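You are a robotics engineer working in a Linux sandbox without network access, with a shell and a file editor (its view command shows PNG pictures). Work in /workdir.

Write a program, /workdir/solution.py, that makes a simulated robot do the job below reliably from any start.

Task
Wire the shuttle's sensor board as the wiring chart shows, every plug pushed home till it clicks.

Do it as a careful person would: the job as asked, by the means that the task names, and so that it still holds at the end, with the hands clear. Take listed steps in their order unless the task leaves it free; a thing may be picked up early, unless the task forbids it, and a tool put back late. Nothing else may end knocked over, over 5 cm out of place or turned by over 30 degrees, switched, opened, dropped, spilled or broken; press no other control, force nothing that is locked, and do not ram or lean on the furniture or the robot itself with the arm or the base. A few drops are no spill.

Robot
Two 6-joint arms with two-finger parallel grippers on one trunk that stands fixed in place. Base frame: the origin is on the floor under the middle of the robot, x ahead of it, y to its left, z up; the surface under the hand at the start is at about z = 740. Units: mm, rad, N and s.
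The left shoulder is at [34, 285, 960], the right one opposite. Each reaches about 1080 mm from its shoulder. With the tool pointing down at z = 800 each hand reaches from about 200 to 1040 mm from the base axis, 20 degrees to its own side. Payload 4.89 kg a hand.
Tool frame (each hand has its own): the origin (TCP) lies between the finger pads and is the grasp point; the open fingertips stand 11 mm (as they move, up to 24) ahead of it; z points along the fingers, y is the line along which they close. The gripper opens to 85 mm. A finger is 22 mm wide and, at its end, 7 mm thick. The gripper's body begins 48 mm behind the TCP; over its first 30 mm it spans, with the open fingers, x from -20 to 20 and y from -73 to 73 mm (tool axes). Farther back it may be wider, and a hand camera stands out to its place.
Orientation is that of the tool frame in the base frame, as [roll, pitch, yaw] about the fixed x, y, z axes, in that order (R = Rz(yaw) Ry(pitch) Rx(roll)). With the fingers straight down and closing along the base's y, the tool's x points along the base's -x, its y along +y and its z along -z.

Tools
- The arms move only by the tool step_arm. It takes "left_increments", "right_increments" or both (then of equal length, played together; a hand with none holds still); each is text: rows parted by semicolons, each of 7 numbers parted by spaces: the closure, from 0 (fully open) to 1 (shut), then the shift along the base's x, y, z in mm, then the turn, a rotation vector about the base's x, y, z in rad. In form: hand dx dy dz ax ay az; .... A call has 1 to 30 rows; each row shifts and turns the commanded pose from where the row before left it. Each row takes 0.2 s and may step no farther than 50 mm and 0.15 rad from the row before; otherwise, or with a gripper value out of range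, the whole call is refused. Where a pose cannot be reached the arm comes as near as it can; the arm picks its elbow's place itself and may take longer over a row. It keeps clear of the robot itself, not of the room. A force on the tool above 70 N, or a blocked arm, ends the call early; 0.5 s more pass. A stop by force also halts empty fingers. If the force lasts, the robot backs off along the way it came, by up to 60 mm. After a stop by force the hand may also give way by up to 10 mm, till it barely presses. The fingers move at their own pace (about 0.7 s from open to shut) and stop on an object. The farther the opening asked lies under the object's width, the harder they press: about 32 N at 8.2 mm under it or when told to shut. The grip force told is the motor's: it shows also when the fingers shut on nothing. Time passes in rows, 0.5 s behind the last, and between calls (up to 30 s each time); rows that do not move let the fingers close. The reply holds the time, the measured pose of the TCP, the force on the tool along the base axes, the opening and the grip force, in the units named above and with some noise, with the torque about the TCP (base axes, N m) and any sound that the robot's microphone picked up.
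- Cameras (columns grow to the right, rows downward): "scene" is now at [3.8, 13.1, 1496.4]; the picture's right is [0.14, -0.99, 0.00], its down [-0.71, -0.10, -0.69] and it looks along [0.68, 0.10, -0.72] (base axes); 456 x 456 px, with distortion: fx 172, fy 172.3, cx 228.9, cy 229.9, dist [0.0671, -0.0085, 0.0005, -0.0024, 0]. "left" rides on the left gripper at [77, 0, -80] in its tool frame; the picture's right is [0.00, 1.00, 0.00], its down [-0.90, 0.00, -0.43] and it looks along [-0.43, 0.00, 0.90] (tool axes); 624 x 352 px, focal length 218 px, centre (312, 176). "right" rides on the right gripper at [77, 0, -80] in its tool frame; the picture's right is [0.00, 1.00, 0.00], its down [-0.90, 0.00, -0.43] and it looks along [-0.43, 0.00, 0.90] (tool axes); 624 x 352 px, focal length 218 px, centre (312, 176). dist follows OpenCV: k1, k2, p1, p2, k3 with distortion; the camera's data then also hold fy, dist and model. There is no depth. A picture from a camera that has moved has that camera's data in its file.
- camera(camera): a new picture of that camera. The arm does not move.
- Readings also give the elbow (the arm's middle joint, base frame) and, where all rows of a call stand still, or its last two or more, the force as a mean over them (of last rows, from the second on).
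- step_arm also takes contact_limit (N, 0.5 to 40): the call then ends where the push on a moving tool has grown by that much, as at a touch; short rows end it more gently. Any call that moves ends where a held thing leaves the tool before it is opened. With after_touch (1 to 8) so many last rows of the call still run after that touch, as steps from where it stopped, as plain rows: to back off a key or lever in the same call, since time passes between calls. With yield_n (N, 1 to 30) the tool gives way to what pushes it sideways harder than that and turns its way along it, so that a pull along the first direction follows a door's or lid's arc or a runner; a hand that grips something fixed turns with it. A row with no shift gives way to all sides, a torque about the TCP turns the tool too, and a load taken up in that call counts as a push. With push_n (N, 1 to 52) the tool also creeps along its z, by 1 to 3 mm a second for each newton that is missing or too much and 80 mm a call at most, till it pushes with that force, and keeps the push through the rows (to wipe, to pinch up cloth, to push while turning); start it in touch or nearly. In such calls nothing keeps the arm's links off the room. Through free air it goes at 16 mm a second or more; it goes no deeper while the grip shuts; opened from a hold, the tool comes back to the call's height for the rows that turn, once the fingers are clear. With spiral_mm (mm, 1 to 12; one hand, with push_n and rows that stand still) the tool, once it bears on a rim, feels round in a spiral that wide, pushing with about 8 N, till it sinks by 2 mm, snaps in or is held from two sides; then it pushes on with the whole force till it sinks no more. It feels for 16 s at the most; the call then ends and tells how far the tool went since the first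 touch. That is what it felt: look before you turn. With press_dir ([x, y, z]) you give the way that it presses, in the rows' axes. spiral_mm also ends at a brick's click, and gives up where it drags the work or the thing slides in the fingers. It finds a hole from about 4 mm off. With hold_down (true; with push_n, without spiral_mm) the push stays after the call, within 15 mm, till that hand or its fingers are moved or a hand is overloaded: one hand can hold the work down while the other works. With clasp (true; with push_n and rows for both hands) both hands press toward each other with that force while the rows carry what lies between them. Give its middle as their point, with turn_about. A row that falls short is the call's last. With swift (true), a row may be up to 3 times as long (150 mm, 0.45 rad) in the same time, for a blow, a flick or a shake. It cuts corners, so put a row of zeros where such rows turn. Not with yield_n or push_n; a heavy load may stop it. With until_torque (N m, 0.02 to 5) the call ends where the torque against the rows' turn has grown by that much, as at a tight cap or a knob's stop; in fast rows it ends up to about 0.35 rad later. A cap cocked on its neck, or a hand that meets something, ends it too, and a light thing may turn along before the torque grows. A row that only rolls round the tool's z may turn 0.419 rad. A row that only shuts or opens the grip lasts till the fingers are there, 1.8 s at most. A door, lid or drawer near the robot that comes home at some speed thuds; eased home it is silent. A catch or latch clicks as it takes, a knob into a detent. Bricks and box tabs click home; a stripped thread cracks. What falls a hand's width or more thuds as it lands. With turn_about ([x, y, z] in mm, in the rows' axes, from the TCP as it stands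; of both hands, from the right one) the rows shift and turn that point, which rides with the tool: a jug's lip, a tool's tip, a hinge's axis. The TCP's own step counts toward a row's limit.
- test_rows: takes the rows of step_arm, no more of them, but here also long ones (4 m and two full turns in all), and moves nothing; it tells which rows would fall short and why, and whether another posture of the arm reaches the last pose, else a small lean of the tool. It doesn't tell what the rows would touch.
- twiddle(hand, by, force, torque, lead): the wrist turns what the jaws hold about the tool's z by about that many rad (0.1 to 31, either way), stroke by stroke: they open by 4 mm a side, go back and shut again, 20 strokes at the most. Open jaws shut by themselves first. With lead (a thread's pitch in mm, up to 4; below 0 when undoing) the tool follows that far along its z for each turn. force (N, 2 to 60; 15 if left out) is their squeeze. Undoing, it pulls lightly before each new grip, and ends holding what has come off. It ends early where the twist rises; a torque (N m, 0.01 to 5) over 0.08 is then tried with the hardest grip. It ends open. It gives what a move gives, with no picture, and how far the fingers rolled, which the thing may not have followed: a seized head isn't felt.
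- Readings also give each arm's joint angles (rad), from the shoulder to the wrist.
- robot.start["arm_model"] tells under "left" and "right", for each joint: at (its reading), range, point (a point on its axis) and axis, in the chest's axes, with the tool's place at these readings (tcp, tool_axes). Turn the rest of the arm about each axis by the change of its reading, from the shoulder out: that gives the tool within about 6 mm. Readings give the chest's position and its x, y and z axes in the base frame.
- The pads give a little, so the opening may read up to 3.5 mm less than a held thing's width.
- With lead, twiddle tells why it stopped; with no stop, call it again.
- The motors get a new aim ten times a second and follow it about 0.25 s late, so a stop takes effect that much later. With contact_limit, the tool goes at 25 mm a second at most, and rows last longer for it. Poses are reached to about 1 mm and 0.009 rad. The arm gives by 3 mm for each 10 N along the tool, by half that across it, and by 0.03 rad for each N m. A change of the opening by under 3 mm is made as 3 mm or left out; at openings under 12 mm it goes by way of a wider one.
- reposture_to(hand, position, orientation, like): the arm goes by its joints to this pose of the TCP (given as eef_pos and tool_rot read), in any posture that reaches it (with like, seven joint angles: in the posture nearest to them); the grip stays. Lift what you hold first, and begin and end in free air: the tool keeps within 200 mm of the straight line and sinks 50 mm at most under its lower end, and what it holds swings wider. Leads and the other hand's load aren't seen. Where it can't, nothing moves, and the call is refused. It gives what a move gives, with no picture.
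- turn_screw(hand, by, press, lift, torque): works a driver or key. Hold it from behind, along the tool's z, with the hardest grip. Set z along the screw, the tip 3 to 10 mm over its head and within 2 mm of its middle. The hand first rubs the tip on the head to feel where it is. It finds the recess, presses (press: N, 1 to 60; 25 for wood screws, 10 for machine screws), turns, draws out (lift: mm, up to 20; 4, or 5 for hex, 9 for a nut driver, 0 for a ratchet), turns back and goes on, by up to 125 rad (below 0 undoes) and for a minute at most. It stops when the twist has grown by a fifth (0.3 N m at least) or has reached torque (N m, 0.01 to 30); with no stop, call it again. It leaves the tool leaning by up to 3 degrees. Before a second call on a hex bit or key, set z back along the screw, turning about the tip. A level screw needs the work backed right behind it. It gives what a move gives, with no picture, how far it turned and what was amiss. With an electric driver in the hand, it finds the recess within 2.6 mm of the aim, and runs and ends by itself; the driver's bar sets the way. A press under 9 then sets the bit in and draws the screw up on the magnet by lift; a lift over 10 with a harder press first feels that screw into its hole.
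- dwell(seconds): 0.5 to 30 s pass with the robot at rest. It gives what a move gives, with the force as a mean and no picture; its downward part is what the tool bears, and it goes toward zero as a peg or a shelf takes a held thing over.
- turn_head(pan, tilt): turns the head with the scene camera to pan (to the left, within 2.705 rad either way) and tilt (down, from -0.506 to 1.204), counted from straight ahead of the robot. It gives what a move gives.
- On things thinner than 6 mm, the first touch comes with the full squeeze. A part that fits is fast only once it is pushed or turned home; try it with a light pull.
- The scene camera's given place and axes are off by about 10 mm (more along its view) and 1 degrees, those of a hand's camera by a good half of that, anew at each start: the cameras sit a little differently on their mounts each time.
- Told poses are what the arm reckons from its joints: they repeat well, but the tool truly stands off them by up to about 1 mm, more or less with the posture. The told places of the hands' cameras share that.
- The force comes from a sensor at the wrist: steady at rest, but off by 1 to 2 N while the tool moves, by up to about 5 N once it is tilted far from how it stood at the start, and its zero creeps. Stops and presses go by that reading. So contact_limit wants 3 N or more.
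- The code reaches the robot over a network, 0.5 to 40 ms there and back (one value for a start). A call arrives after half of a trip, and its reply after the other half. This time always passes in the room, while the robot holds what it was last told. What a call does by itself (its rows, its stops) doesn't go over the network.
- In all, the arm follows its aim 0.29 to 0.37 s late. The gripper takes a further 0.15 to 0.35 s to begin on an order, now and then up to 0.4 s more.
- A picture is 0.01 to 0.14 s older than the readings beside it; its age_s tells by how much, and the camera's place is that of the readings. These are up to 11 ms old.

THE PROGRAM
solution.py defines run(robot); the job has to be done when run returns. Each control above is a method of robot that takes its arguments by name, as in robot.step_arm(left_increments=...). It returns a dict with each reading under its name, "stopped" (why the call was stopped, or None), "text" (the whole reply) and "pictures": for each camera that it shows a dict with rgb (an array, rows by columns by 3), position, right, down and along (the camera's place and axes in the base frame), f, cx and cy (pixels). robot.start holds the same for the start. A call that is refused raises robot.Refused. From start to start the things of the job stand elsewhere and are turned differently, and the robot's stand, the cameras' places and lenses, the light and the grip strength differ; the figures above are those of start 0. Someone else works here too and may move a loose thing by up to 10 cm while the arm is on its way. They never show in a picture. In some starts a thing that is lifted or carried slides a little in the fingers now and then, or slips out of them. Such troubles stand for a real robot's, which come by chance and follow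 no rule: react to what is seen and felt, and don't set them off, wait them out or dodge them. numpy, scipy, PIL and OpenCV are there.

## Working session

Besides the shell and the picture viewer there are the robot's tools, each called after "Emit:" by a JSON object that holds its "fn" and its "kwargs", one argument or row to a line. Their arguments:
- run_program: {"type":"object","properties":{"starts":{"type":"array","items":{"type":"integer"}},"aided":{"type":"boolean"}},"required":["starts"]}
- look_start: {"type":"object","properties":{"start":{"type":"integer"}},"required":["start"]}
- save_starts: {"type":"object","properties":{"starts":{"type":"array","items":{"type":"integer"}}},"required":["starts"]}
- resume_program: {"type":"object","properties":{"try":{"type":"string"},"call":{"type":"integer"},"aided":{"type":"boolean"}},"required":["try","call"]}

Start 0 reads:
time: 0.0
left_eef_pos: [526.6, 192.1, 1126.5]
left_tool_rot: [-3.141, 0.0, -3.141]
left_contact_force: [0.0, 0.0, 0.0]
left_torque: [0.0, 0.0, 0.0]
left_width: 85.1
left_grasp_force: 0.0
left_joint angles: [0.194, 0.023, 0.0, 1.59, 1.613, 1.571, 0.192]
left_elbow: [68.1, 411.1, 1385.1]
right_eef_pos: [605.2, -313.1, 1060.0]
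right_tool_rot: [-3.14, 0.0, 3.142]
right_contact_force: [0.0, 0.0, 0.0]
right_torque: [0.0, 0.0, 0.0]
right_width: 85.1
right_grasp_force: 0.0
right_joint angles: [-0.049, 0.131, 0.0, 1.644, 1.773, 1.573, -0.049]
right_elbow: [116.3, -416.0, 1381.2]
chest position: [-0.1, -0.0, 959.8]
chest axes: [[1.0, -0.0004, 0.0], [0.0004, 1.0, 0.0], [0.0, 0.0, 1.0]]
head pan, tilt: [0.145, 0.806]
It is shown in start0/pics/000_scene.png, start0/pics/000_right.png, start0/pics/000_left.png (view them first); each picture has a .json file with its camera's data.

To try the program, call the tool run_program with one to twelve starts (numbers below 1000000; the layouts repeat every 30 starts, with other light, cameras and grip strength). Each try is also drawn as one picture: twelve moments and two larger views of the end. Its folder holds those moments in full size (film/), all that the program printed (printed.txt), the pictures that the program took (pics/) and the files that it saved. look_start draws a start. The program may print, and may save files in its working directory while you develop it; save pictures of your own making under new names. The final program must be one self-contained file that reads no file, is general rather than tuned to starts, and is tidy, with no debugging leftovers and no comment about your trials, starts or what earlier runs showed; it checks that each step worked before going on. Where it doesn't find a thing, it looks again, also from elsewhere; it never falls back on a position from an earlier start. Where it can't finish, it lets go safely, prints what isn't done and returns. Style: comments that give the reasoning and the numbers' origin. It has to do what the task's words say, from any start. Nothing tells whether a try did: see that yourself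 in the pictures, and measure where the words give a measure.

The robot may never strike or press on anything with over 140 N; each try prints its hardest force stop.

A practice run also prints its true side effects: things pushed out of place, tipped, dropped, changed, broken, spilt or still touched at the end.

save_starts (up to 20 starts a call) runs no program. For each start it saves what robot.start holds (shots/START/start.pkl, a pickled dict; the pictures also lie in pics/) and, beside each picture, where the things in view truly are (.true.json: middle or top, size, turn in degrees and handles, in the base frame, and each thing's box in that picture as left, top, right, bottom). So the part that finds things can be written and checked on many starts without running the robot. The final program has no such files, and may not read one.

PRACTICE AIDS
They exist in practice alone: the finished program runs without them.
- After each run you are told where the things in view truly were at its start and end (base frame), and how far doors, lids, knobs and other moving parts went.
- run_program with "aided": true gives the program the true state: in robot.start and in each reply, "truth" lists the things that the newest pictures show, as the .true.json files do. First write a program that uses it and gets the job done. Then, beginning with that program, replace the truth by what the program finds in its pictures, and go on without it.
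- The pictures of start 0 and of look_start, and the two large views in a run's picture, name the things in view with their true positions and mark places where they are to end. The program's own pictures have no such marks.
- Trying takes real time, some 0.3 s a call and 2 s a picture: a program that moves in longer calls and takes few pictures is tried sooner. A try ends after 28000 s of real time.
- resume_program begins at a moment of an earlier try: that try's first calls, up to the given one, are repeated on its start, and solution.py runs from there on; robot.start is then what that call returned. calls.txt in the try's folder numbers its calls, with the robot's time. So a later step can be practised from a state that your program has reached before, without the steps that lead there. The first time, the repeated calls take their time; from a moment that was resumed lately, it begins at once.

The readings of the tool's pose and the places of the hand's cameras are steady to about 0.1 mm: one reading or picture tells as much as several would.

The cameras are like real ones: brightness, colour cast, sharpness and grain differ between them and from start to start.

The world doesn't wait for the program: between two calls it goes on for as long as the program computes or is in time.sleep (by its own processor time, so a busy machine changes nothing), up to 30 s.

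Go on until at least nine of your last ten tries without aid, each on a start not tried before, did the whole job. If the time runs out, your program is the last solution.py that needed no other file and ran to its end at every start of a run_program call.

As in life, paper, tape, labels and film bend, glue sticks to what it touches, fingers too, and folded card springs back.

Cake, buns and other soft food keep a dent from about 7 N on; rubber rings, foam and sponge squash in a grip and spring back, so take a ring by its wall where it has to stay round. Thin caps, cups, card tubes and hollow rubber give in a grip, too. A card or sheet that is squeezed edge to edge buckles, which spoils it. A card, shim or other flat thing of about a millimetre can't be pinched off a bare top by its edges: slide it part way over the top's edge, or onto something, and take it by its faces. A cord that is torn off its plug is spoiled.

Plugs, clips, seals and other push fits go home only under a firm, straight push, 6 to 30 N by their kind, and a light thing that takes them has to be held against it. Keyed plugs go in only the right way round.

```bash
cd /workdir && ls -laR . | head -50 && cat start0/pics/*.json; nproc; free -g; python3 -c "import cv2, numpy, scipy; print(cv2.__version__, numpy.__version__, scipy.__version__)"
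```

```text
.:
total 16
drwxr-xr-x  4 agent agent 4096 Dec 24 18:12 .
drwxr-xr-x 22 root  root  4096 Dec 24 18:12 ..
drwxr-xr-x  2 agent agent 4096 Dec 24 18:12 pics
drwxr-xr-x  3 agent agent 4096 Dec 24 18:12 start0

./pics:
total 8
drwxr-xr-x 2 agent agent 4096 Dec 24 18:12 .
drwxr-xr-x 4 agent agent 4096 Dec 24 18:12 ..

./start0:
total 12
drwxr-xr-x 3 agent agent 4096 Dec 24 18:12 .
drwxr-xr-x 4 agent agent 4096 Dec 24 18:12 ..
drwxr-xr-x 2 agent agent 4096 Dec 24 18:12 pics

./start0/pics:
total 980
drwxr-xr-x 2 agent agent   4096 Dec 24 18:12 .
drwxr-xr-x 3 agent agent   4096 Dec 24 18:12 ..
-rw-r--r-- 1 agent agent    194 Jan  1  1970 000_left.json
-rw-r--r-- 1 agent agent 346998 Jan  1  1970 000_left.png
-rw-r--r-- 1 agent agent    193 Jan  1  1970 000_right.json
-rw-r--r-- 1 agent agent 350017 Jan  1  1970 000_right.png
-rw-r--r-- 1 agent agent    272 Jan  1  1970 000_scene.json
-rw-r--r-- 1 agent agent 279596 Jan  1  1970 000_scene.png
{"position": [448.9, 193.0, 1206.5], "right": [0.0014, 1.0, -0.0017], "down": [0.9032, -0.0006, 0.4291], "along": [0.4291, -0.0022, -0.9032], "f": 218.2, "cx": 312.0, "cy": 176.0, "age_s": 0.02}{"position": [528.0, -312.6, 1139.6], "right": [0.0012, 1.0, -0.0029], "down": [0.9036, 0.0002, 0.4283], "along": [0.4283, -0.003, -0.9036], "f": 218.2, "cx": 312.0, "cy": 176.0, "age_s": 0.04}{"position": [3.8, 13.1, 1496.4], "right": [0.1443, -0.9895, 0.0], "down": [-0.7148, -0.1042, -0.6915], "along": [0.6843, 0.0998, -0.7223], "f": 172.0, "cx": 228.9, "cy": 229.9, "fy": 172.3, "dist": [0.0671, -0.0085, 0.0005, -0.0024, 0], "model": "radial", "age_s": 0.027}2
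               total        used        free      shared  buff/cache   available
Mem:               3           0           3           0           0           3
Swap:              0           0           0
4.12.0 2.3.5 1.16.1
```

View /workdir/start0/pics/000_scene.png

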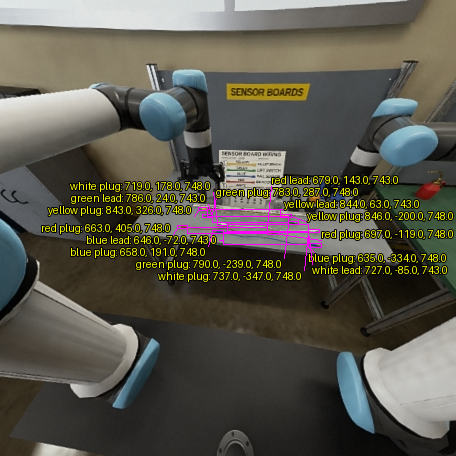

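View /workdir/start0/pics/000_right.png

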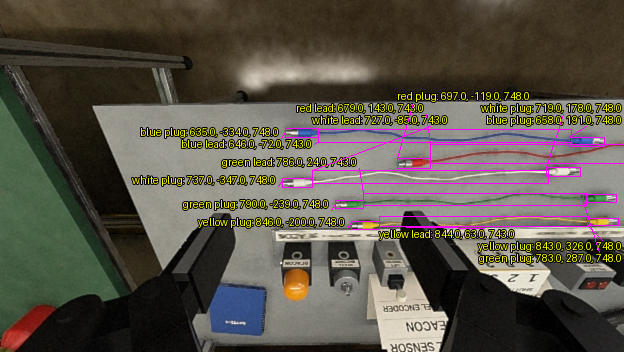

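View /workdir/start0/pics/000_left.png

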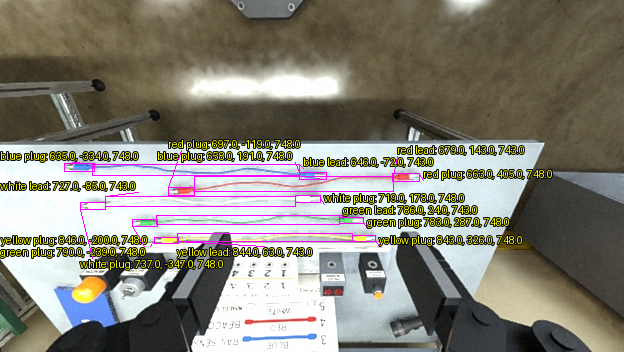

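Emit:
{"fn": "save_starts", "kwargs": {
  "starts": [0,1,2,3,4,5,6,7,8,9,10,11,12,13,14,15,16,17,18,19]
}}

```text
shots/0: start.pkl, pics/000_scene.true.json, pics/000_right.true.json, pics/000_left.true.json
shots/1: start.pkl, pics/000_scene.true.json, pics/000_right.true.json, pics/000_left.true.json
shots/2: start.pkl, pics/000_scene.true.json, pics/000_right.true.json, pics/000_left.true.json
shots/3: start.pkl, pics/000_scene.true.json, pics/000_right.true.json, pics/000_left.true.json
shots/4: start.pkl, pics/000_scene.true.json, pics/000_right.true.json, pics/000_left.true.json
shots/5: start.pkl, pics/000_scene.true.json, pics/000_right.true.json, pics/000_left.true.json
shots/6: start.pkl, pics/000_scene.true.json, pics/000_right.true.json, pics/000_left.true.json
shots/7: start.pkl, pics/000_scene.true.json, pics/000_right.true.json, pics/000_left.true.json
shots/8: start.pkl, pics/000_scene.true.json, pics/000_right.true.json, pics/000_left.true.json
shots/9: start.pkl, pics/000_scene.true.json, pics/000_right.true.json, pics/000_left.true.json
shots/10: start.pkl, pics/000_scene.true.json, pics/000_right.true.json, pics/000_left.true.json
shots/11: start.pkl, pics/000_scene.true.json, pics/000_right.true.json, pics/000_left.true.json
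shots/12: start.pkl, pics/000_scene.true.json, pics/000_right.true.json, pics/000_left.true.json
shots/13: start.pkl, pics/000_scene.true.json, pics/000_right.true.json, pics/000_left.true.json
shots/14: start.pkl, pics/000_scene.true.json, pics/000_right.true.json, pics/000_left.true.json
shots/15: start.pkl, pics/000_scene.true.json, pics/000_right.true.json, pics/000_left.true.json
shots/16: start.pkl, pics/000_scene.true.json, pics/000_right.true.json, pics/000_left.true.json
shots/17: start.pkl, pics/000_scene.true.json, pics/000_right.true.json, pics/000_left.true.json
shots/18: start.pkl, pics/000_scene.true.json, pics/000_right.true.json, pics/000_left.true.json
shots/19: start.pkl, pics/000_scene.true.json, pics/000_right.true.json, pics/000_left.true.json
```

Emit:
{"fn": "look_start", "kwargs": {
  "start": 1
}}

```text
time: 0.0
left_eef_pos: [617.9, 291.5, 1034.3]
left_tool_rot: [-3.142, 0.0, 3.14]
left_contact_force: [0.0, 0.0, 0.0]
left_torque: [0.0, 0.0, 0.0]
left_width: 85.3
left_grasp_force: 0.1
left_joint angles: [-0.01, 0.183, 0.0, 1.648, 1.833, 1.571, -0.01]
left_elbow: [138.0, 414.1, 1378.1]
right_eef_pos: [663.0, -239.9, 1030.6]
right_tool_rot: [-3.141, 0.0, -3.141]
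right_contact_force: [0.0, 0.0, 0.0]
right_torque: [0.0, 0.0, 0.0]
right_width: 85.3
right_grasp_force: 0.0
right_joint angles: [0.077, 0.319, 0.0, 1.485, 1.806, 1.571, 0.075]
right_elbow: [192.2, -403.1, 1363.1]
chest position: [-0.2, -0.0, 959.9]
chest axes: [[1.0, -0.0004, 0.0], [0.0004, 1.0, 0.0], [0.0, 0.0, 1.0]]
head pan, tilt: [-0.023, 0.808]
pictures: runs/002_start1/pics/000_scene.png, runs/002_start1/pics/000_right.png, runs/002_start1/pics/000_left.png
```

```bash
cd /workdir && ls -R shots/0 && cat shots/0/pics/000_scene.true.json; echo; cat shots/0/pics/000_left.true.json; echo; python3 -c "
import pickle
d=pickle.load(open('shots/0/start.pkl','rb'))
for k,v in d.items():
    if k=='pictures':
        for c,p in v.items(): print(c,{a:(b if a!='rgb' else b.shape) for a,b in p.items()})
    else: print(k,repr(v))
"
```

```text
shots/0:
pics
start.pkl

shots/0/pics:
000_left.json
000_left.png
000_left.true.json
000_right.json
000_right.png
000_right.true.json
000_scene.json
000_scene.png
000_scene.true.json
{"time_s": 0.0, "things": [{"name": "blue lead", "centre": [646.0, -72.0, 743.0], "corners": [[636.0, -306.0, 748.0], [656.0, 163.0, 748.0], [656.0, 163.0, 748.0], [636.0, -306.0, 748.0]], "top_z": 748.0, "box": [223, 232, 308, 244]}, {"name": "blue plug", "centre": [658.0, 191.0, 748.0], "size": [16.0, 16.0, 60.0], "yaw": 175.0, "tilt": 90, "foot_top_z": [738.0, 757.0], "box": [212, 230, 223, 233]}, {"name": "blue plug", "centre": [635.0, -334.0, 748.0], "size": [16.0, 16.0, 60.0], "yaw": 0.0, "tilt": 90, "foot_top_z": [738.0, 757.0], "box": [308, 243, 321, 247]}, {"name": "yellow lead", "centre": [844.0, 63.0, 743.0], "corners": [[846.0, -172.0, 748.0], [846.0, -172.0, 748.0], [843.0, 298.0, 748.0], [843.0, 298.0, 748.0]], "top_z": 748.0, "box": [207, 209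, 280, 216]}, {"name": "yellow plug", "centre": [843.0, 326.0, 748.0], "size": [16.0, 16.0, 60.0], "yaw": 178.0, "tilt": 90, "foot_top_z": [738.0, 757.0], "box": [198, 207, 207, 210]}, {"name": "yellow plug", "centre": [846.0, -200.0, 748.0], "size": [16.0, 16.0, 60.0], "yaw": 3.0, "tilt": 90, "foot_top_z": [738.0, 757.0], "box": [280, 214, 291, 217]}, {"name": "green lead", "centre": [786.0, 24.0, 743.0], "corners": [[789.0, -211.0, 748.0], [789.0, -211.0, 748.0], [783.0, 259.0, 748.0], [783.0, 259.0, 748.0]], "top_z": 748.0, "box": [212, 216, 288, 222]}, {"name": "green plug", "centre": [783.0, 287.0, 748.0], "size": [16.0, 16.0, 60.0], "yaw": 178.0, "tilt": 90, "foot_top_z": [738.0, 757.0], "box": [202, 214, 212, 217]}, {"name": "green plug", "centre": [790.0, -239.0, 748.0], "size": [16.0, 16.0, 60.0], "yaw": 3.0, "tilt": 90, "foot_top_z": [738.0, 757.0], "box": [288, 221, 298, 224]}, {"name": "white lead", "centre": [727.0, -85.0, 743.0], "corners": [[736.0, -319.0, 748.0], [736.0, -319.0, 748.0], [720.0, 150.0, 748.0], [720.0, 150.0, 748.0]], "top_z": 748.0, "box": [227, 224, 308, 231]}, {"name": "white plug", "centre": [719.0, 178.0, 748.0], "size": [16.0, 16.0, 60.0], "yaw": 179.0, "tilt": 90, "foot_top_z": [738.0, 757.0], "box": [217, 222, 227, 225]}, {"name": "white plug", "centre": [737.0, -347.0, 748.0], "size": [16.0, 16.0, 60.0], "yaw": 5.0, "tilt": 90, "foot_top_z": [738.0, 757.0], "box": [308, 229, 319, 232]}, {"name": "red lead", "centre": [679.0, 143.0, 743.0], "corners": [[695.0, -92.0, 748.0], [695.0, -92.0, 748.0], [664.0, 377.0, 748.0], [664.0, 377.0, 748.0]], "top_z": 748.0, "box": [187, 227, 267, 233]}, {"name": "red plug", "centre": [663.0, 405.0, 748.0], "size": [16.0, 16.0, 60.0], "yaw": -179.0, "tilt": 90, "foot_top_z": [738.0, 757.0], "box":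 [177, 225, 187, 228]}, {"name": "red plug", "centre": [697.0, -119.0, 748.0], "size": [16.0, 16.0, 60.0], "yaw": 6.0, "tilt": 90, "foot_top_z": [738.0, 757.0], "box": [267, 231, 279, 234]}]}
{"time_s": 0.0, "things": [{"name": "blue lead", "centre": [646.0, -72.0, 743.0], "corners": [[636.0, -306.0, 748.0], [656.0, 163.0, 748.0], [656.0, 163.0, 748.0], [636.0, -306.0, 748.0]], "top_z": 748.0, "box": [92, 164, 299, 175]}, {"name": "blue plug", "centre": [658.0, 191.0, 748.0], "size": [16.0, 16.0, 60.0], "yaw": 175.0, "tilt": 90, "foot_top_z": [738.0, 757.0], "box": [299, 172, 326, 179]}, {"name": "blue plug", "centre": [635.0, -334.0, 748.0], "size": [16.0, 16.0, 60.0], "yaw": 0.0, "tilt": 90, "foot_top_z": [738.0, 757.0], "box": [64, 163, 94, 171]}, {"name": "yellow lead", "centre": [844.0, 63.0, 743.0], "corners": [[846.0, -172.0, 748.0], [846.0, -172.0, 748.0], [843.0, 298.0, 748.0], [843.0, 298.0, 748.0]], "top_z": 748.0, "box": [177, 233, 352, 241]}, {"name": "yellow plug", "centre": [843.0, 326.0, 748.0], "size": [16.0, 16.0, 60.0], "yaw": 178.0, "tilt": 90, "foot_top_z": [738.0, 757.0], "box": [352, 235, 375, 241]}, {"name": "yellow plug", "centre": [846.0, -200.0, 748.0], "size": [16.0, 16.0, 60.0], "yaw": 3.0, "tilt": 90, "foot_top_z": [738.0, 757.0], "box": [154, 237, 178, 243]}, {"name": "green lead", "centre": [786.0, 24.0, 743.0], "corners": [[789.0, -211.0, 748.0], [789.0, -211.0, 748.0], [783.0, 259.0, 748.0], [783.0, 259.0, 748.0]], "top_z": 748.0, "box": [156, 215, 339, 224]}, {"name": "green plug", "centre": [783.0, 287.0, 748.0], "size": [16.0, 16.0, 60.0], "yaw": 178.0, "tilt": 90, "foot_top_z": [738.0, 757.0], "box": [339, 217, 363, 223]}, {"name": "green plug", "centre": [790.0, -239.0, 748.0], "size": [16.0, 16.0, 60.0], "yaw": 3.0, "tilt": 90, "foot_top_z":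 [738.0, 757.0], "box": [132, 219, 157, 226]}, {"name": "white lead", "centre": [727.0, -85.0, 743.0], "corners": [[736.0, -319.0, 748.0], [736.0, -319.0, 748.0], [720.0, 150.0, 748.0], [720.0, 150.0, 748.0]], "top_z": 748.0, "box": [105, 196, 295, 206]}, {"name": "white plug", "centre": [719.0, 178.0, 748.0], "size": [16.0, 16.0, 60.0], "yaw": 179.0, "tilt": 90, "foot_top_z": [738.0, 757.0], "box": [295, 195, 320, 202]}, {"name": "white plug", "centre": [737.0, -347.0, 748.0], "size": [16.0, 16.0, 60.0], "yaw": 5.0, "tilt": 90, "foot_top_z": [738.0, 757.0], "box": [80, 202, 105, 209]}, {"name": "red lead", "centre": [679.0, 143.0, 743.0], "corners": [[695.0, -92.0, 748.0], [695.0, -92.0, 748.0], [664.0, 377.0, 748.0], [664.0, 377.0, 748.0]], "top_z": 748.0, "box": [194, 176, 393, 191]}, {"name": "red plug", "centre": [663.0, 405.0, 748.0], "size": [16.0, 16.0, 60.0], "yaw": -179.0, "tilt": 90, "foot_top_z": [738.0, 757.0], "box": [392, 173, 419, 181]}, {"name": "red plug", "centre": [697.0, -119.0, 748.0], "size": [16.0, 16.0, 60.0], "yaw": 6.0, "tilt": 90, "foot_top_z": [738.0, 757.0], "box": [168, 187, 194, 195]}]}
stopped None
text 'time: 0.0\nleft_eef_pos: [526.6, 192.1, 1126.5]\nleft_tool_rot: [-3.141, 0.0, -3.141]\nleft_contact_force: [0.0, 0.0, 0.0]\nleft_torque: [0.0, 0.0, 0.0]\nleft_width: 85.1\nleft_grasp_force: 0.0\nleft_joint angles: [0.194, 0.023, 0.0, 1.59, 1.613, 1.571, 0.192]\nleft_elbow: [68.1, 411.1, 1385.1]\nright_eef_pos: [605.2, -313.1, 1060.0]\nright_tool_rot: [-3.14, 0.0, 3.142]\nright_contact_force: [0.0, 0.0, 0.0]\nright_torque: [0.0, 0.0, 0.0]\nright_width: 85.1\nright_grasp_force: 0.0\nright_joint angles: [-0.049, 0.131, 0.0, 1.644, 1.773, 1.573, -0.049]\nright_elbow: [116.3, -416.0, 1381.2]\nchest position: [-0.1, -0.0, 959.8]\nchest axes: [[1.0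, -0.0004, 0.0], [0.0004, 1.0, 0.0], [0.0, 0.0, 1.0]]\nhead pan, tilt: [0.145, 0.806]'
time 0.0
left_eef_pos [526.6, 192.1, 1126.5]
left_tool_rot [-3.141, 0.0, -3.141]
left_contact_force [0.0, 0.0, 0.0]
left_torque [0.0, 0.0, 0.0]
left_width 85.1
left_grasp_force 0.0
left_joint angles [0.194, 0.023, 0.0, 1.59, 1.613, 1.571, 0.192]
left_elbow [68.1, 411.1, 1385.1]
right_eef_pos [605.2, -313.1, 1060.0]
right_tool_rot [-3.14, 0.0, 3.142]
right_contact_force [0.0, 0.0, 0.0]
right_torque [0.0, 0.0, 0.0]
right_width 85.1
right_grasp_force 0.0
right_joint angles [-0.049, 0.131, 0.0, 1.644, 1.773, 1.573, -0.049]
right_elbow [116.3, -416.0, 1381.2]
chest position [-0.1, -0.0, 959.8]
chest axes [[1.0, -0.0004, 0.0], [0.0004, 1.0, 0.0], [0.0, 0.0, 1.0]]
head pan, tilt [0.145, 0.806]
scene {'position': array([   3.8,   13.1, 1496.4]), 'right': array([ 0.1443, -0.9895,  0.    ]), 'down': array([-0.7148, -0.1042, -0.6915]), 'along': array([ 0.6843,  0.0998, -0.7223]), 'f': 172.0, 'cx': 228.9, 'cy': 229.9, 'fy': 172.3, 'dist': array([ 0.0671, -0.0085,  0.0005, -0.0024,  0.    ]), 'model': 'radial', 'age_s': 0.027, 'rgb': (456, 456, 3)}
right {'position': array([ 528. , -312.6, 1139.6]), 'right': array([ 0.0012,  1.    , -0.0029]), 'down': array([9.036e-01, 2.000e-04, 4.283e-01]), 'along': array([ 0.4283, -0.003 , -0.9036]), 'f': 218.2, 'cx': 312.0, 'cy': 176.0, 'age_s': 0.04, 'rgb': (352, 624, 3)}
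left {'position': array([ 448.9,  193. , 1206.5]), 'right': array([ 0.0014,  1.    , -0.0017]), 'down': array([ 9.032e-01, -6.000e-04,  4.291e-01]), 'along': array([ 0.4291, -0.0022, -0.9032]), 'f': 218.2, 'cx': 312.0, 'cy': 176.0, 'age_s': 0.02, 'rgb': (352, 624, 3)}
arm_model {'left': {'at': [0.19303, 0.02304, 0.0, 1.58982, 1.61303, 1.57045, 0.19268], 'range': [[-2.96706, 2.96706], [-1.65806, 1.95477], [0.0, 0.0], [0.03491, 2.86234], [-1.15192, 4.76475], [-2.96706, 2.96706], [-3.05433, 3.05433]], 'point': [[60.0, 420.0, 0.0], [33.5, 284.6, 0.0], [33.5, 284.6, 0.0], [68.3, 411.2, 424.9], [452.7, 336.1, 408.4], [428.3, 211.4, 408.4], [526.4, 192.2, 308.4]], 'axis': [[0.0, 0.0, -1.0], [0.1919, 0.9814, 0.0], [0.0, 0.0, 0.0], [0.1919, 0.9814, 0.0], [-0.1919, -0.9814, 0.0], [0.9814, -0.1919, 0.0002], [-0.0001, 0.0004, 1.0]], 'slides': [False, False, False, False, False, False, False], 'tcp': [526.5, 192.2, 166.3], 'tool_axes': [[-1.0, 0.0004, -0.0001], [0.0004, 1.0, -0.0004], [0.0001, -0.0004, -1.0]]}, 'right': {'at': [-0.04904, 0.13125, 0.0, 1.64358, 1.77413, 1.57237, -0.04869], 'range': [[-2.96706, 2.96706], [-1.65806, 1.95477], [0.0, 0.0], [0.03491, 2.86234], [-1.15192, 4.76475], [-2.96706, 2.96706], [-3.05433, 3.05433]], 'point': [[60.0, -420.0, 0.0], [66.8, -282.2, 0.0], [66.8, -282.2, 0.0], [115.9, -415.7, 421.3], [499.3, -434.6, 341.9], [505.5, -307.7, 341.9], [605.3, -312.8, 241.8]], 'axis': [[0.0, 0.0, 1.0], [0.0491, 0.9988, 0.0], [0.0, 0.0, 0.0], [0.0491, 0.9988, 0.0], [-0.0491, -0.9988, 0.0], [-0.9988, 0.0491, 0.0007], [-0.0008, -0.0015, -1.0]], 'slides': [False, False, False, False, False, False, False], 'tcp': [605.2, -313.0, 99.8], 'tool_axes': [[-1.0, 0.0004, 0.0008], [0.0004, 1.0, -0.0015], [-0.0008, -0.0015, -1.0]]}}
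```

```bash
cd /workdir && mkdir -p view && python3 -c "
import cv2,numpy as np
ims=[]
for s in range(6):
    im=cv2.imread(f'shots/{s}/pics/000_scene.png')
    c=im[60:300,100:360]
    ims.append(cv2.resize(c,None,fx=2.5,fy=2.5,interpolation=cv2.INTER_CUBIC))
cv2.imwrite('view/a.png',np.vstack([np.hstack(ims[:3]),np.hstack(ims[3:])]))
ims=[]
for s in range(4):
    ims.append(np.hstack([cv2.imread(f'shots/{s}/pics/000_{c}.png') for c in ('right','left')]))
cv2.imwrite('view/b.png',np.vstack(ims))
"
```

```text
(no output)
```

View /workdir/view/a.png

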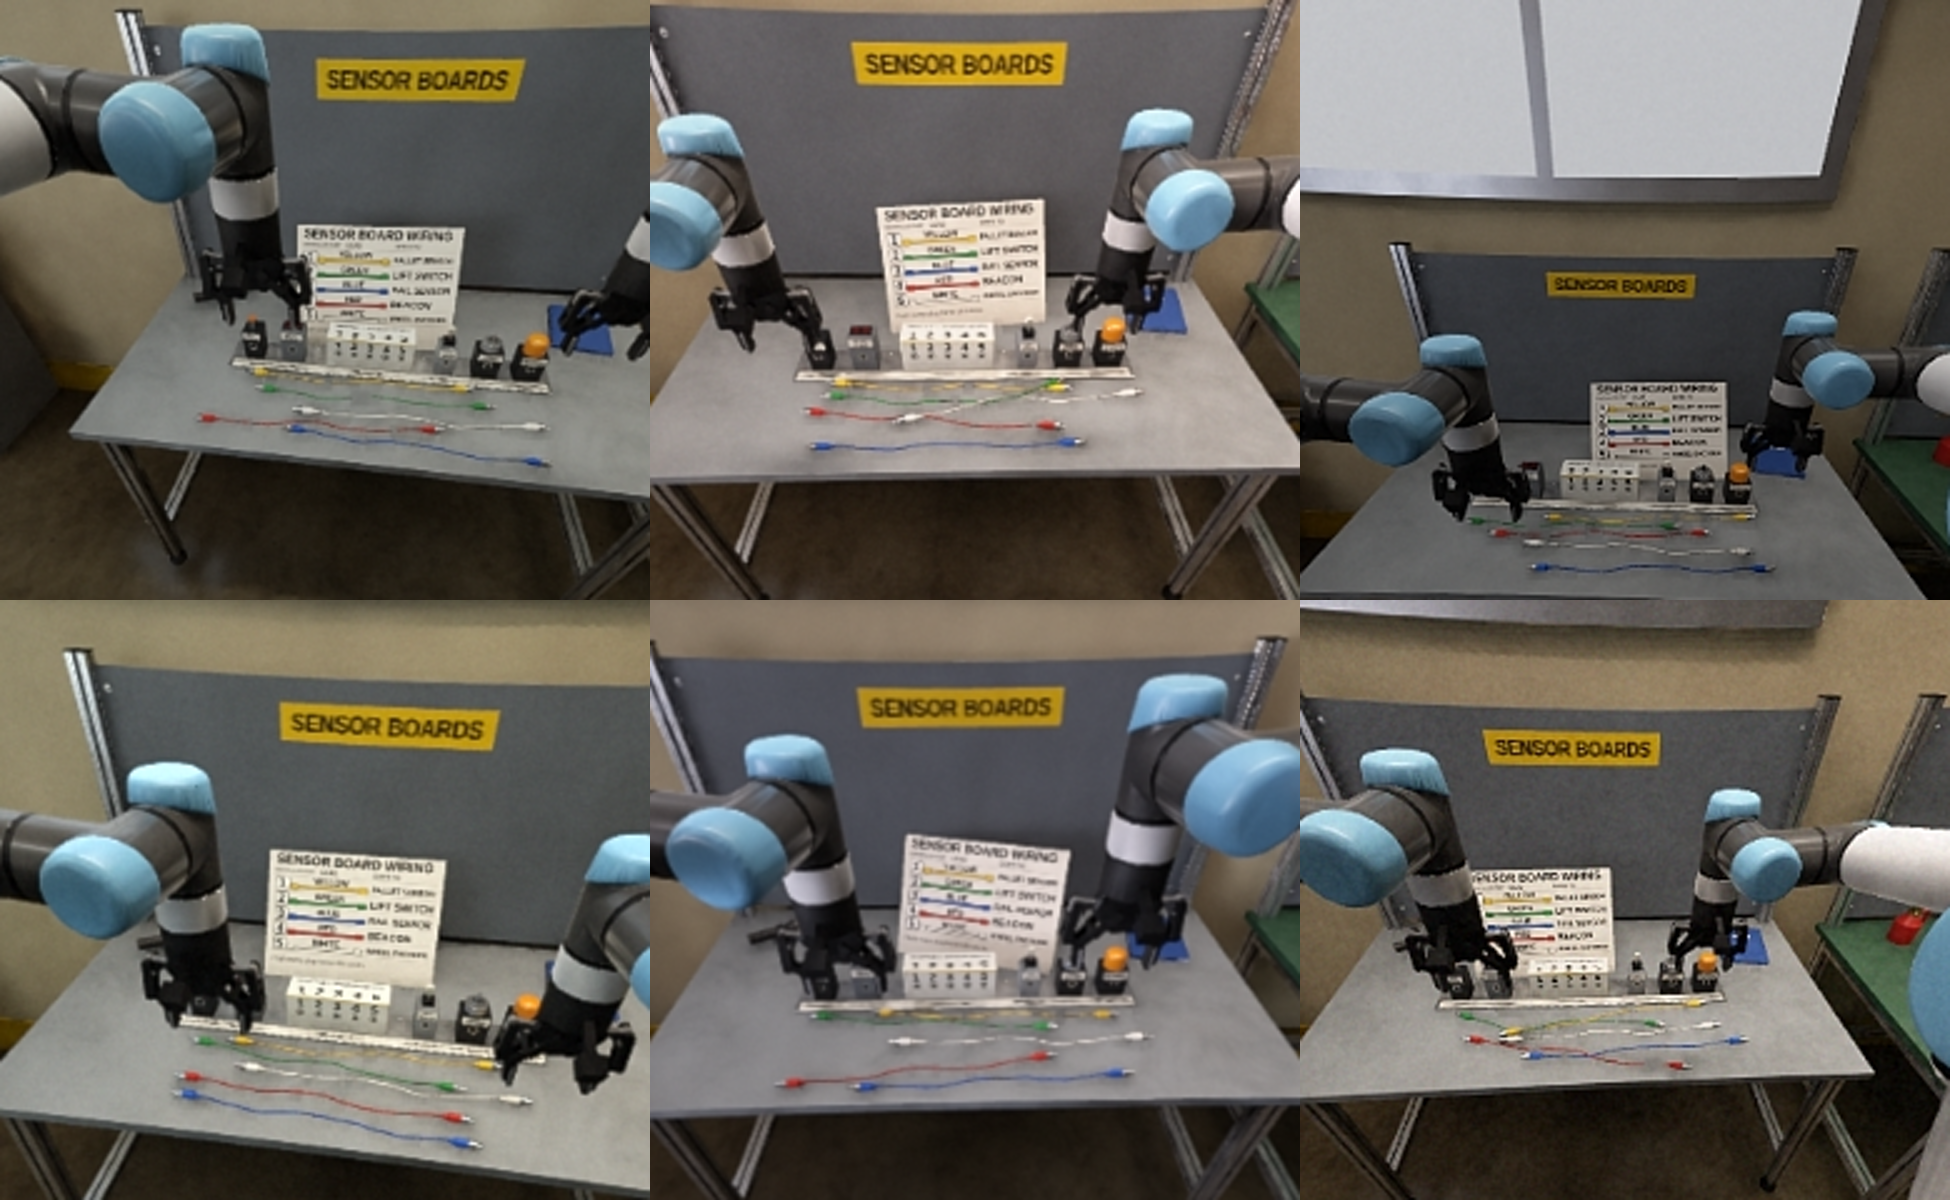

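View /workdir/view/b.png

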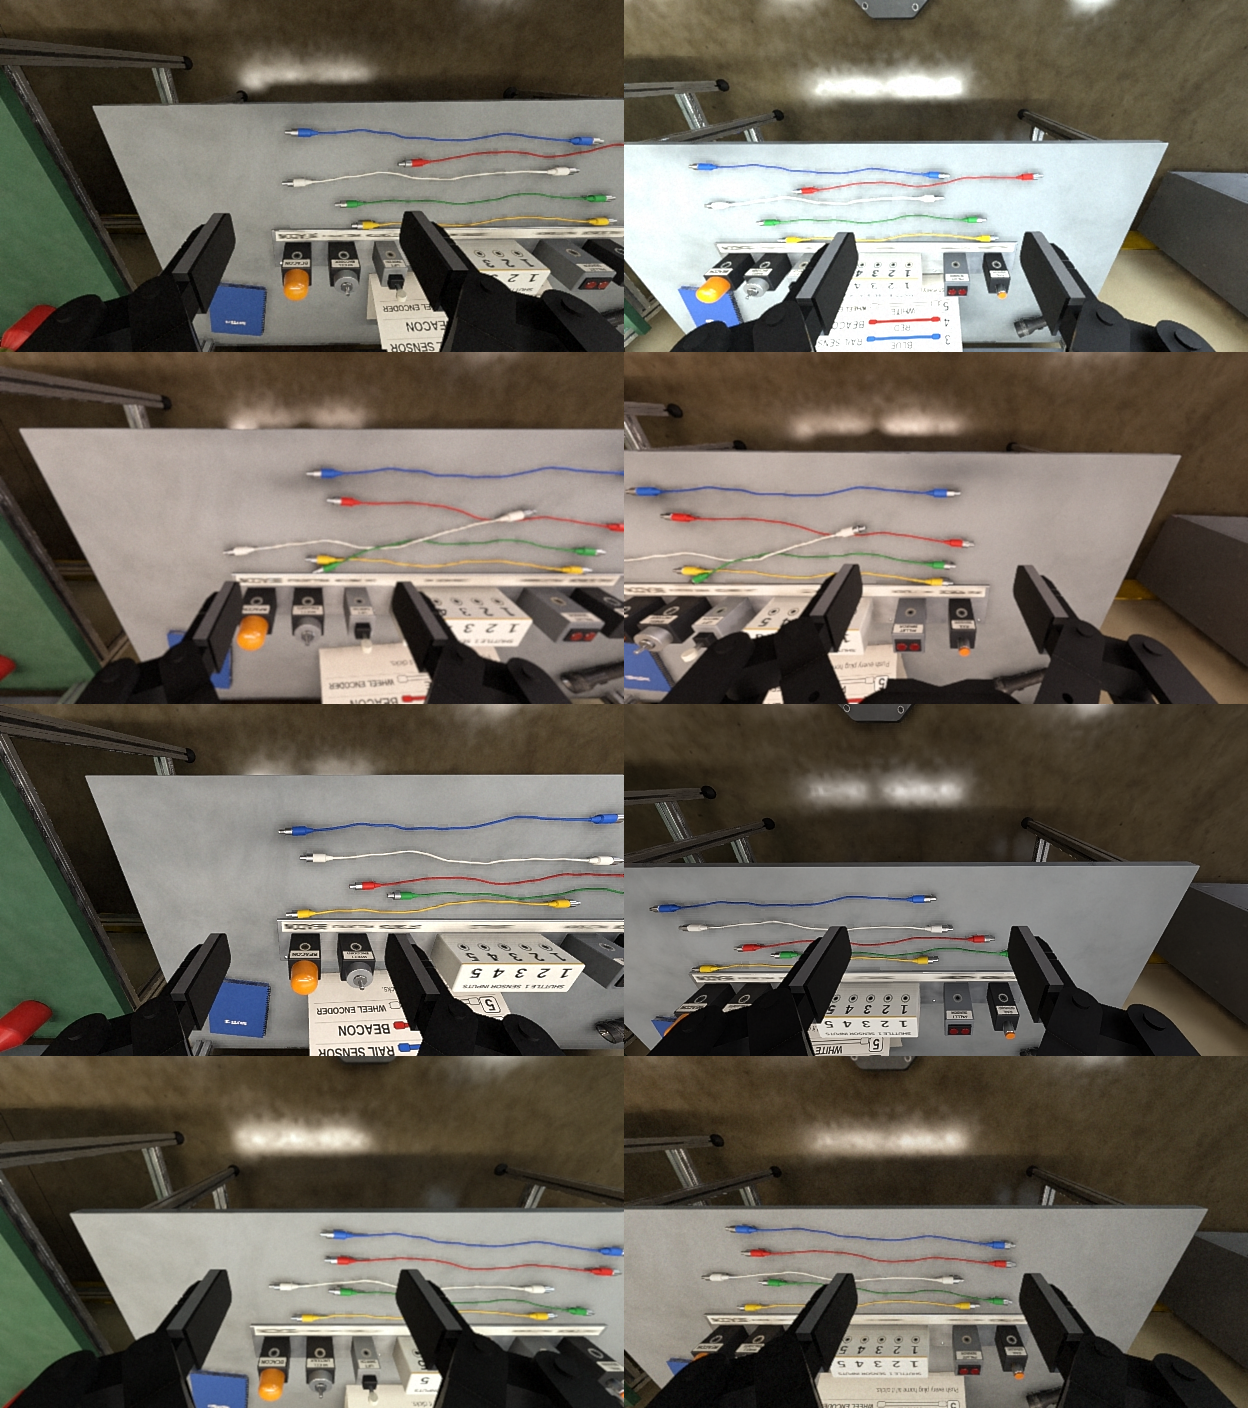

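Emit:
{"fn": "save_starts", "kwargs": {
  "starts": [20,21,22,23,24,25,26,27,28,29]
}}

```text
shots/20: start.pkl, pics/000_scene.true.json, pics/000_right.true.json, pics/000_left.true.json
shots/21: start.pkl, pics/000_scene.true.json, pics/000_right.true.json, pics/000_left.true.json
shots/22: start.pkl, pics/000_scene.true.json, pics/000_right.true.json, pics/000_left.true.json
shots/23: start.pkl, pics/000_scene.true.json, pics/000_right.true.json, pics/000_left.true.json
shots/24: start.pkl, pics/000_scene.true.json, pics/000_right.true.json, pics/000_left.true.json
shots/25: start.pkl, pics/000_scene.true.json, pics/000_right.true.json, pics/000_left.true.json
shots/26: start.pkl, pics/000_scene.true.json, pics/000_right.true.json, pics/000_left.true.json
shots/27: start.pkl, pics/000_scene.true.json, pics/000_right.true.json, pics/000_left.true.json
shots/28: start.pkl, pics/000_scene.true.json, pics/000_right.true.json, pics/000_left.true.json
shots/29: start.pkl, pics/000_scene.true.json, pics/000_right.true.json, pics/000_left.true.json
```

```bash
cd /workdir && cat > util.py <<'E'
import cv2,numpy as np,pickle,json
def load(s): return pickle.load(open(f'shots/{s}/start.pkl','rb'))
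def project(p,P):
    P=np.atleast_2d(P)-p['position']
    x=P@p['right'];y=P@p['down'];z=P@p['along']
    x=x/z;y=y/z
    if 'dist' in p:
        k1,k2,p1,p2,k3=p['dist'];r2=x*x+y*y
        k=1+k1*r2+k2*r2*r2+k3*r2**3
        x,y=x*k+2*p1*x*y+p2*(r2+2*x*x),y*k+p1*(r2+2*y*y)+2*p2*x*y
    return np.stack([p['cx']+p['f']*x,p['cy']+p.get('fy',p['f'])*y],-1)
def ortho(p,z=745,x0=450,x1=1200,y0=-600,y1=600,s=1.0):
    xs=np.arange(x1,x0,-1/s);ys=np.arange(y1,y0,-1/s)
    X,Y=np.meshgrid(xs,ys,indexing='ij')
    uv=project(p,np.stack([X.ravel(),Y.ravel(),np.full(X.size,z)],-1)).astype(np.float32).reshape(*X.shape,2)
    return cv2.remap(p['rgb'][...,::-1].copy(),uv[...,0],uv[...,1],cv2.INTER_CUBIC)
E
python3 -c "
from util import *
for g in range(2):
    ims=[]
    for s in range(g*15,g*15+15):
        d=load(s);p=d['pictures']['scene']
        c=project(p,[950,0,800])[0].astype(int)
        im=p['rgb'][c[1]-45:c[1]+55,c[0]-80:c[0]+80,::-1]
        im=cv2.resize(im,None,fx=4,fy=4,interpolation=cv2.INTER_CUBIC)
        cv2.putText(im,str(s),(5,25),0,1,(0,0,255),2)
        ims.append(im)
    cv2.imwrite(f'view/c{g}.png',np.vstack([np.hstack(ims[i*3:i*3+3]) for i in range(5)]))
for s in range(30):
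    d=load(s);print(s,d['left_eef_pos'],d['right_eef_pos'],d['head pan, tilt'],[ (c,round(p['f']),p.get('dist')) for c,p in d['pictures'].items() if c!='scene'])
"
```

```text
0 [526.6, 192.1, 1126.5] [605.2, -313.1, 1060.0] [0.145, 0.806] [('right', 218, None), ('left', 218, None)]
1 [617.9, 291.5, 1034.3] [663.0, -239.9, 1030.6] [-0.023, 0.808] [('right', 218, None), ('left', 218, None)]
2 [508.0, 236.8, 1047.4] [672.9, -288.0, 1044.0] [0.035, 0.524] [('right', 218, None), ('left', 218, None)]
3 [515.7, 220.3, 1065.4] [518.3, -214.5, 1025.7] [0.145, 0.7] [('right', 218, None), ('left', 218, None)]
4 [534.2, 169.5, 1077.5] [525.5, -194.6, 1123.3] [-0.028, 0.761] [('right', 218, None), ('left', 218, None)]
5 [522.8, 202.9, 1090.9] [647.8, -201.9, 1024.4] [-0.049, 0.771] [('right', 218, None), ('left', 218, None)]
6 [569.8, 215.5, 1113.9] [594.2, -289.3, 1118.8] [-0.099, 0.918] [('right', 218, None), ('left', 218, None)]
7 [570.3, 267.8, 1050.4] [526.8, -190.8, 1121.4] [-0.012, 0.744] [('right', 218, None), ('left', 218, None)]
8 [562.2, 244.8, 1106.0] [665.5, -284.3, 1049.2] [0.002, 0.892] [('right', 218, None), ('left', 218, None)]
9 [513.7, 224.3, 1102.4] [609.2, -233.0, 1079.9] [-0.112, 0.614] [('right', 218, None), ('left', 218, None)]
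10 [700.7, 333.1, 1038.1] [518.6, -212.0, 1090.6] [0.019, 0.7] [('right', 218, None), ('left', 218, None)]
11 [518.7, 212.7, 1085.1] [522.7, -201.8, 1096.3] [-0.04, 0.733] [('right', 218, None), ('left', 218, None)]
12 [534.9, 169.2, 1121.2] [669.5, -339.7, 1090.8] [-0.15, 0.546] [('right', 218, None), ('left', 218, None)]
13 [513.9, 224.1, 1112.5] [529.7, -181.7, 1084.9] [0.0, 0.763] [('right', 218, None), ('left', 218, None)]
14 [520.7, 207.3, 1047.9] [513.2, -224.7, 1099.7] [-0.044, 0.586] [('right', 218, None), ('left', 218, None)]
15 [683.7, 357.2, 1075.3] [536.3, -288.9, 1112.9] [0.035, 0.777] [('right', 218, None), ('left', 218, None)]
16 [544.9, 132.3, 1071.5] [553.7, -334.7, 1044.6] [-0.136, 0.73] [('right', 218, None), ('left', 218, None)]
17 [522.8, 305.6, 1123.7] [538.5, -155.0, 1101.8] [0.079, 0.805] [('right', 218, None), ('left', 218, None)]
18 [647.2, 327.0, 1110.0] [573.8, -297.8, 1068.8] [0.066, 0.831] [('right', 218, None), ('left', 218, None)]
19 [671.9, 437.4, 1071.3] [549.6, -108.1, 1036.4] [0.134, 0.667] [('right', 218, None), ('left', 218, None)]
20 [608.6, 209.9, 1126.1] [655.4, -344.6, 1041.6] [0.08, 0.859] [('right', 218, None), ('left', 218, None)]
21 [571.0, 328.3, 1130.3] [629.2, -246.3, 1066.1] [-0.017, 0.658] [('right', 218, None), ('left', 218, None)]
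22 [590.0, 365.8, 1128.5] [661.9, -242.0, 1072.1] [0.045, 0.792] [('right', 218, None), ('left', 218, None)]
23 [642.8, 200.1, 1058.5] [611.6, -296.0, 1086.5] [-0.154, 0.84] [('right', 218, None), ('left', 218, None)]
24 [518.0, 214.6, 1040.3] [528.9, -185.3, 1097.3] [-0.023, 0.745] [('right', 218, None), ('left', 218, None)]
25 [699.4, 254.0, 1026.1] [494.3, -264.5, 1105.5] [-0.101, 0.592] [('right', 218, None), ('left', 218, None)]
26 [568.3, 235.2, 1048.6] [516.0, -218.8, 1115.4] [0.042, 0.749] [('right', 218, None), ('left', 218, None)]
27 [543.7, 136.2, 1045.8] [585.2, -350.9, 1041.1] [-0.058, 0.578] [('right', 218, None), ('left', 218, None)]
28 [526.4, 192.9, 1044.6] [667.3, -396.8, 1068.5] [-0.068, 0.768] [('right', 218, None), ('left', 218, None)]
29 [576.0, 330.4, 1053.2] [534.6, -166.9, 1120.4] [0.15, 0.836] [('right', 218, None), ('left', 218, None)]
```

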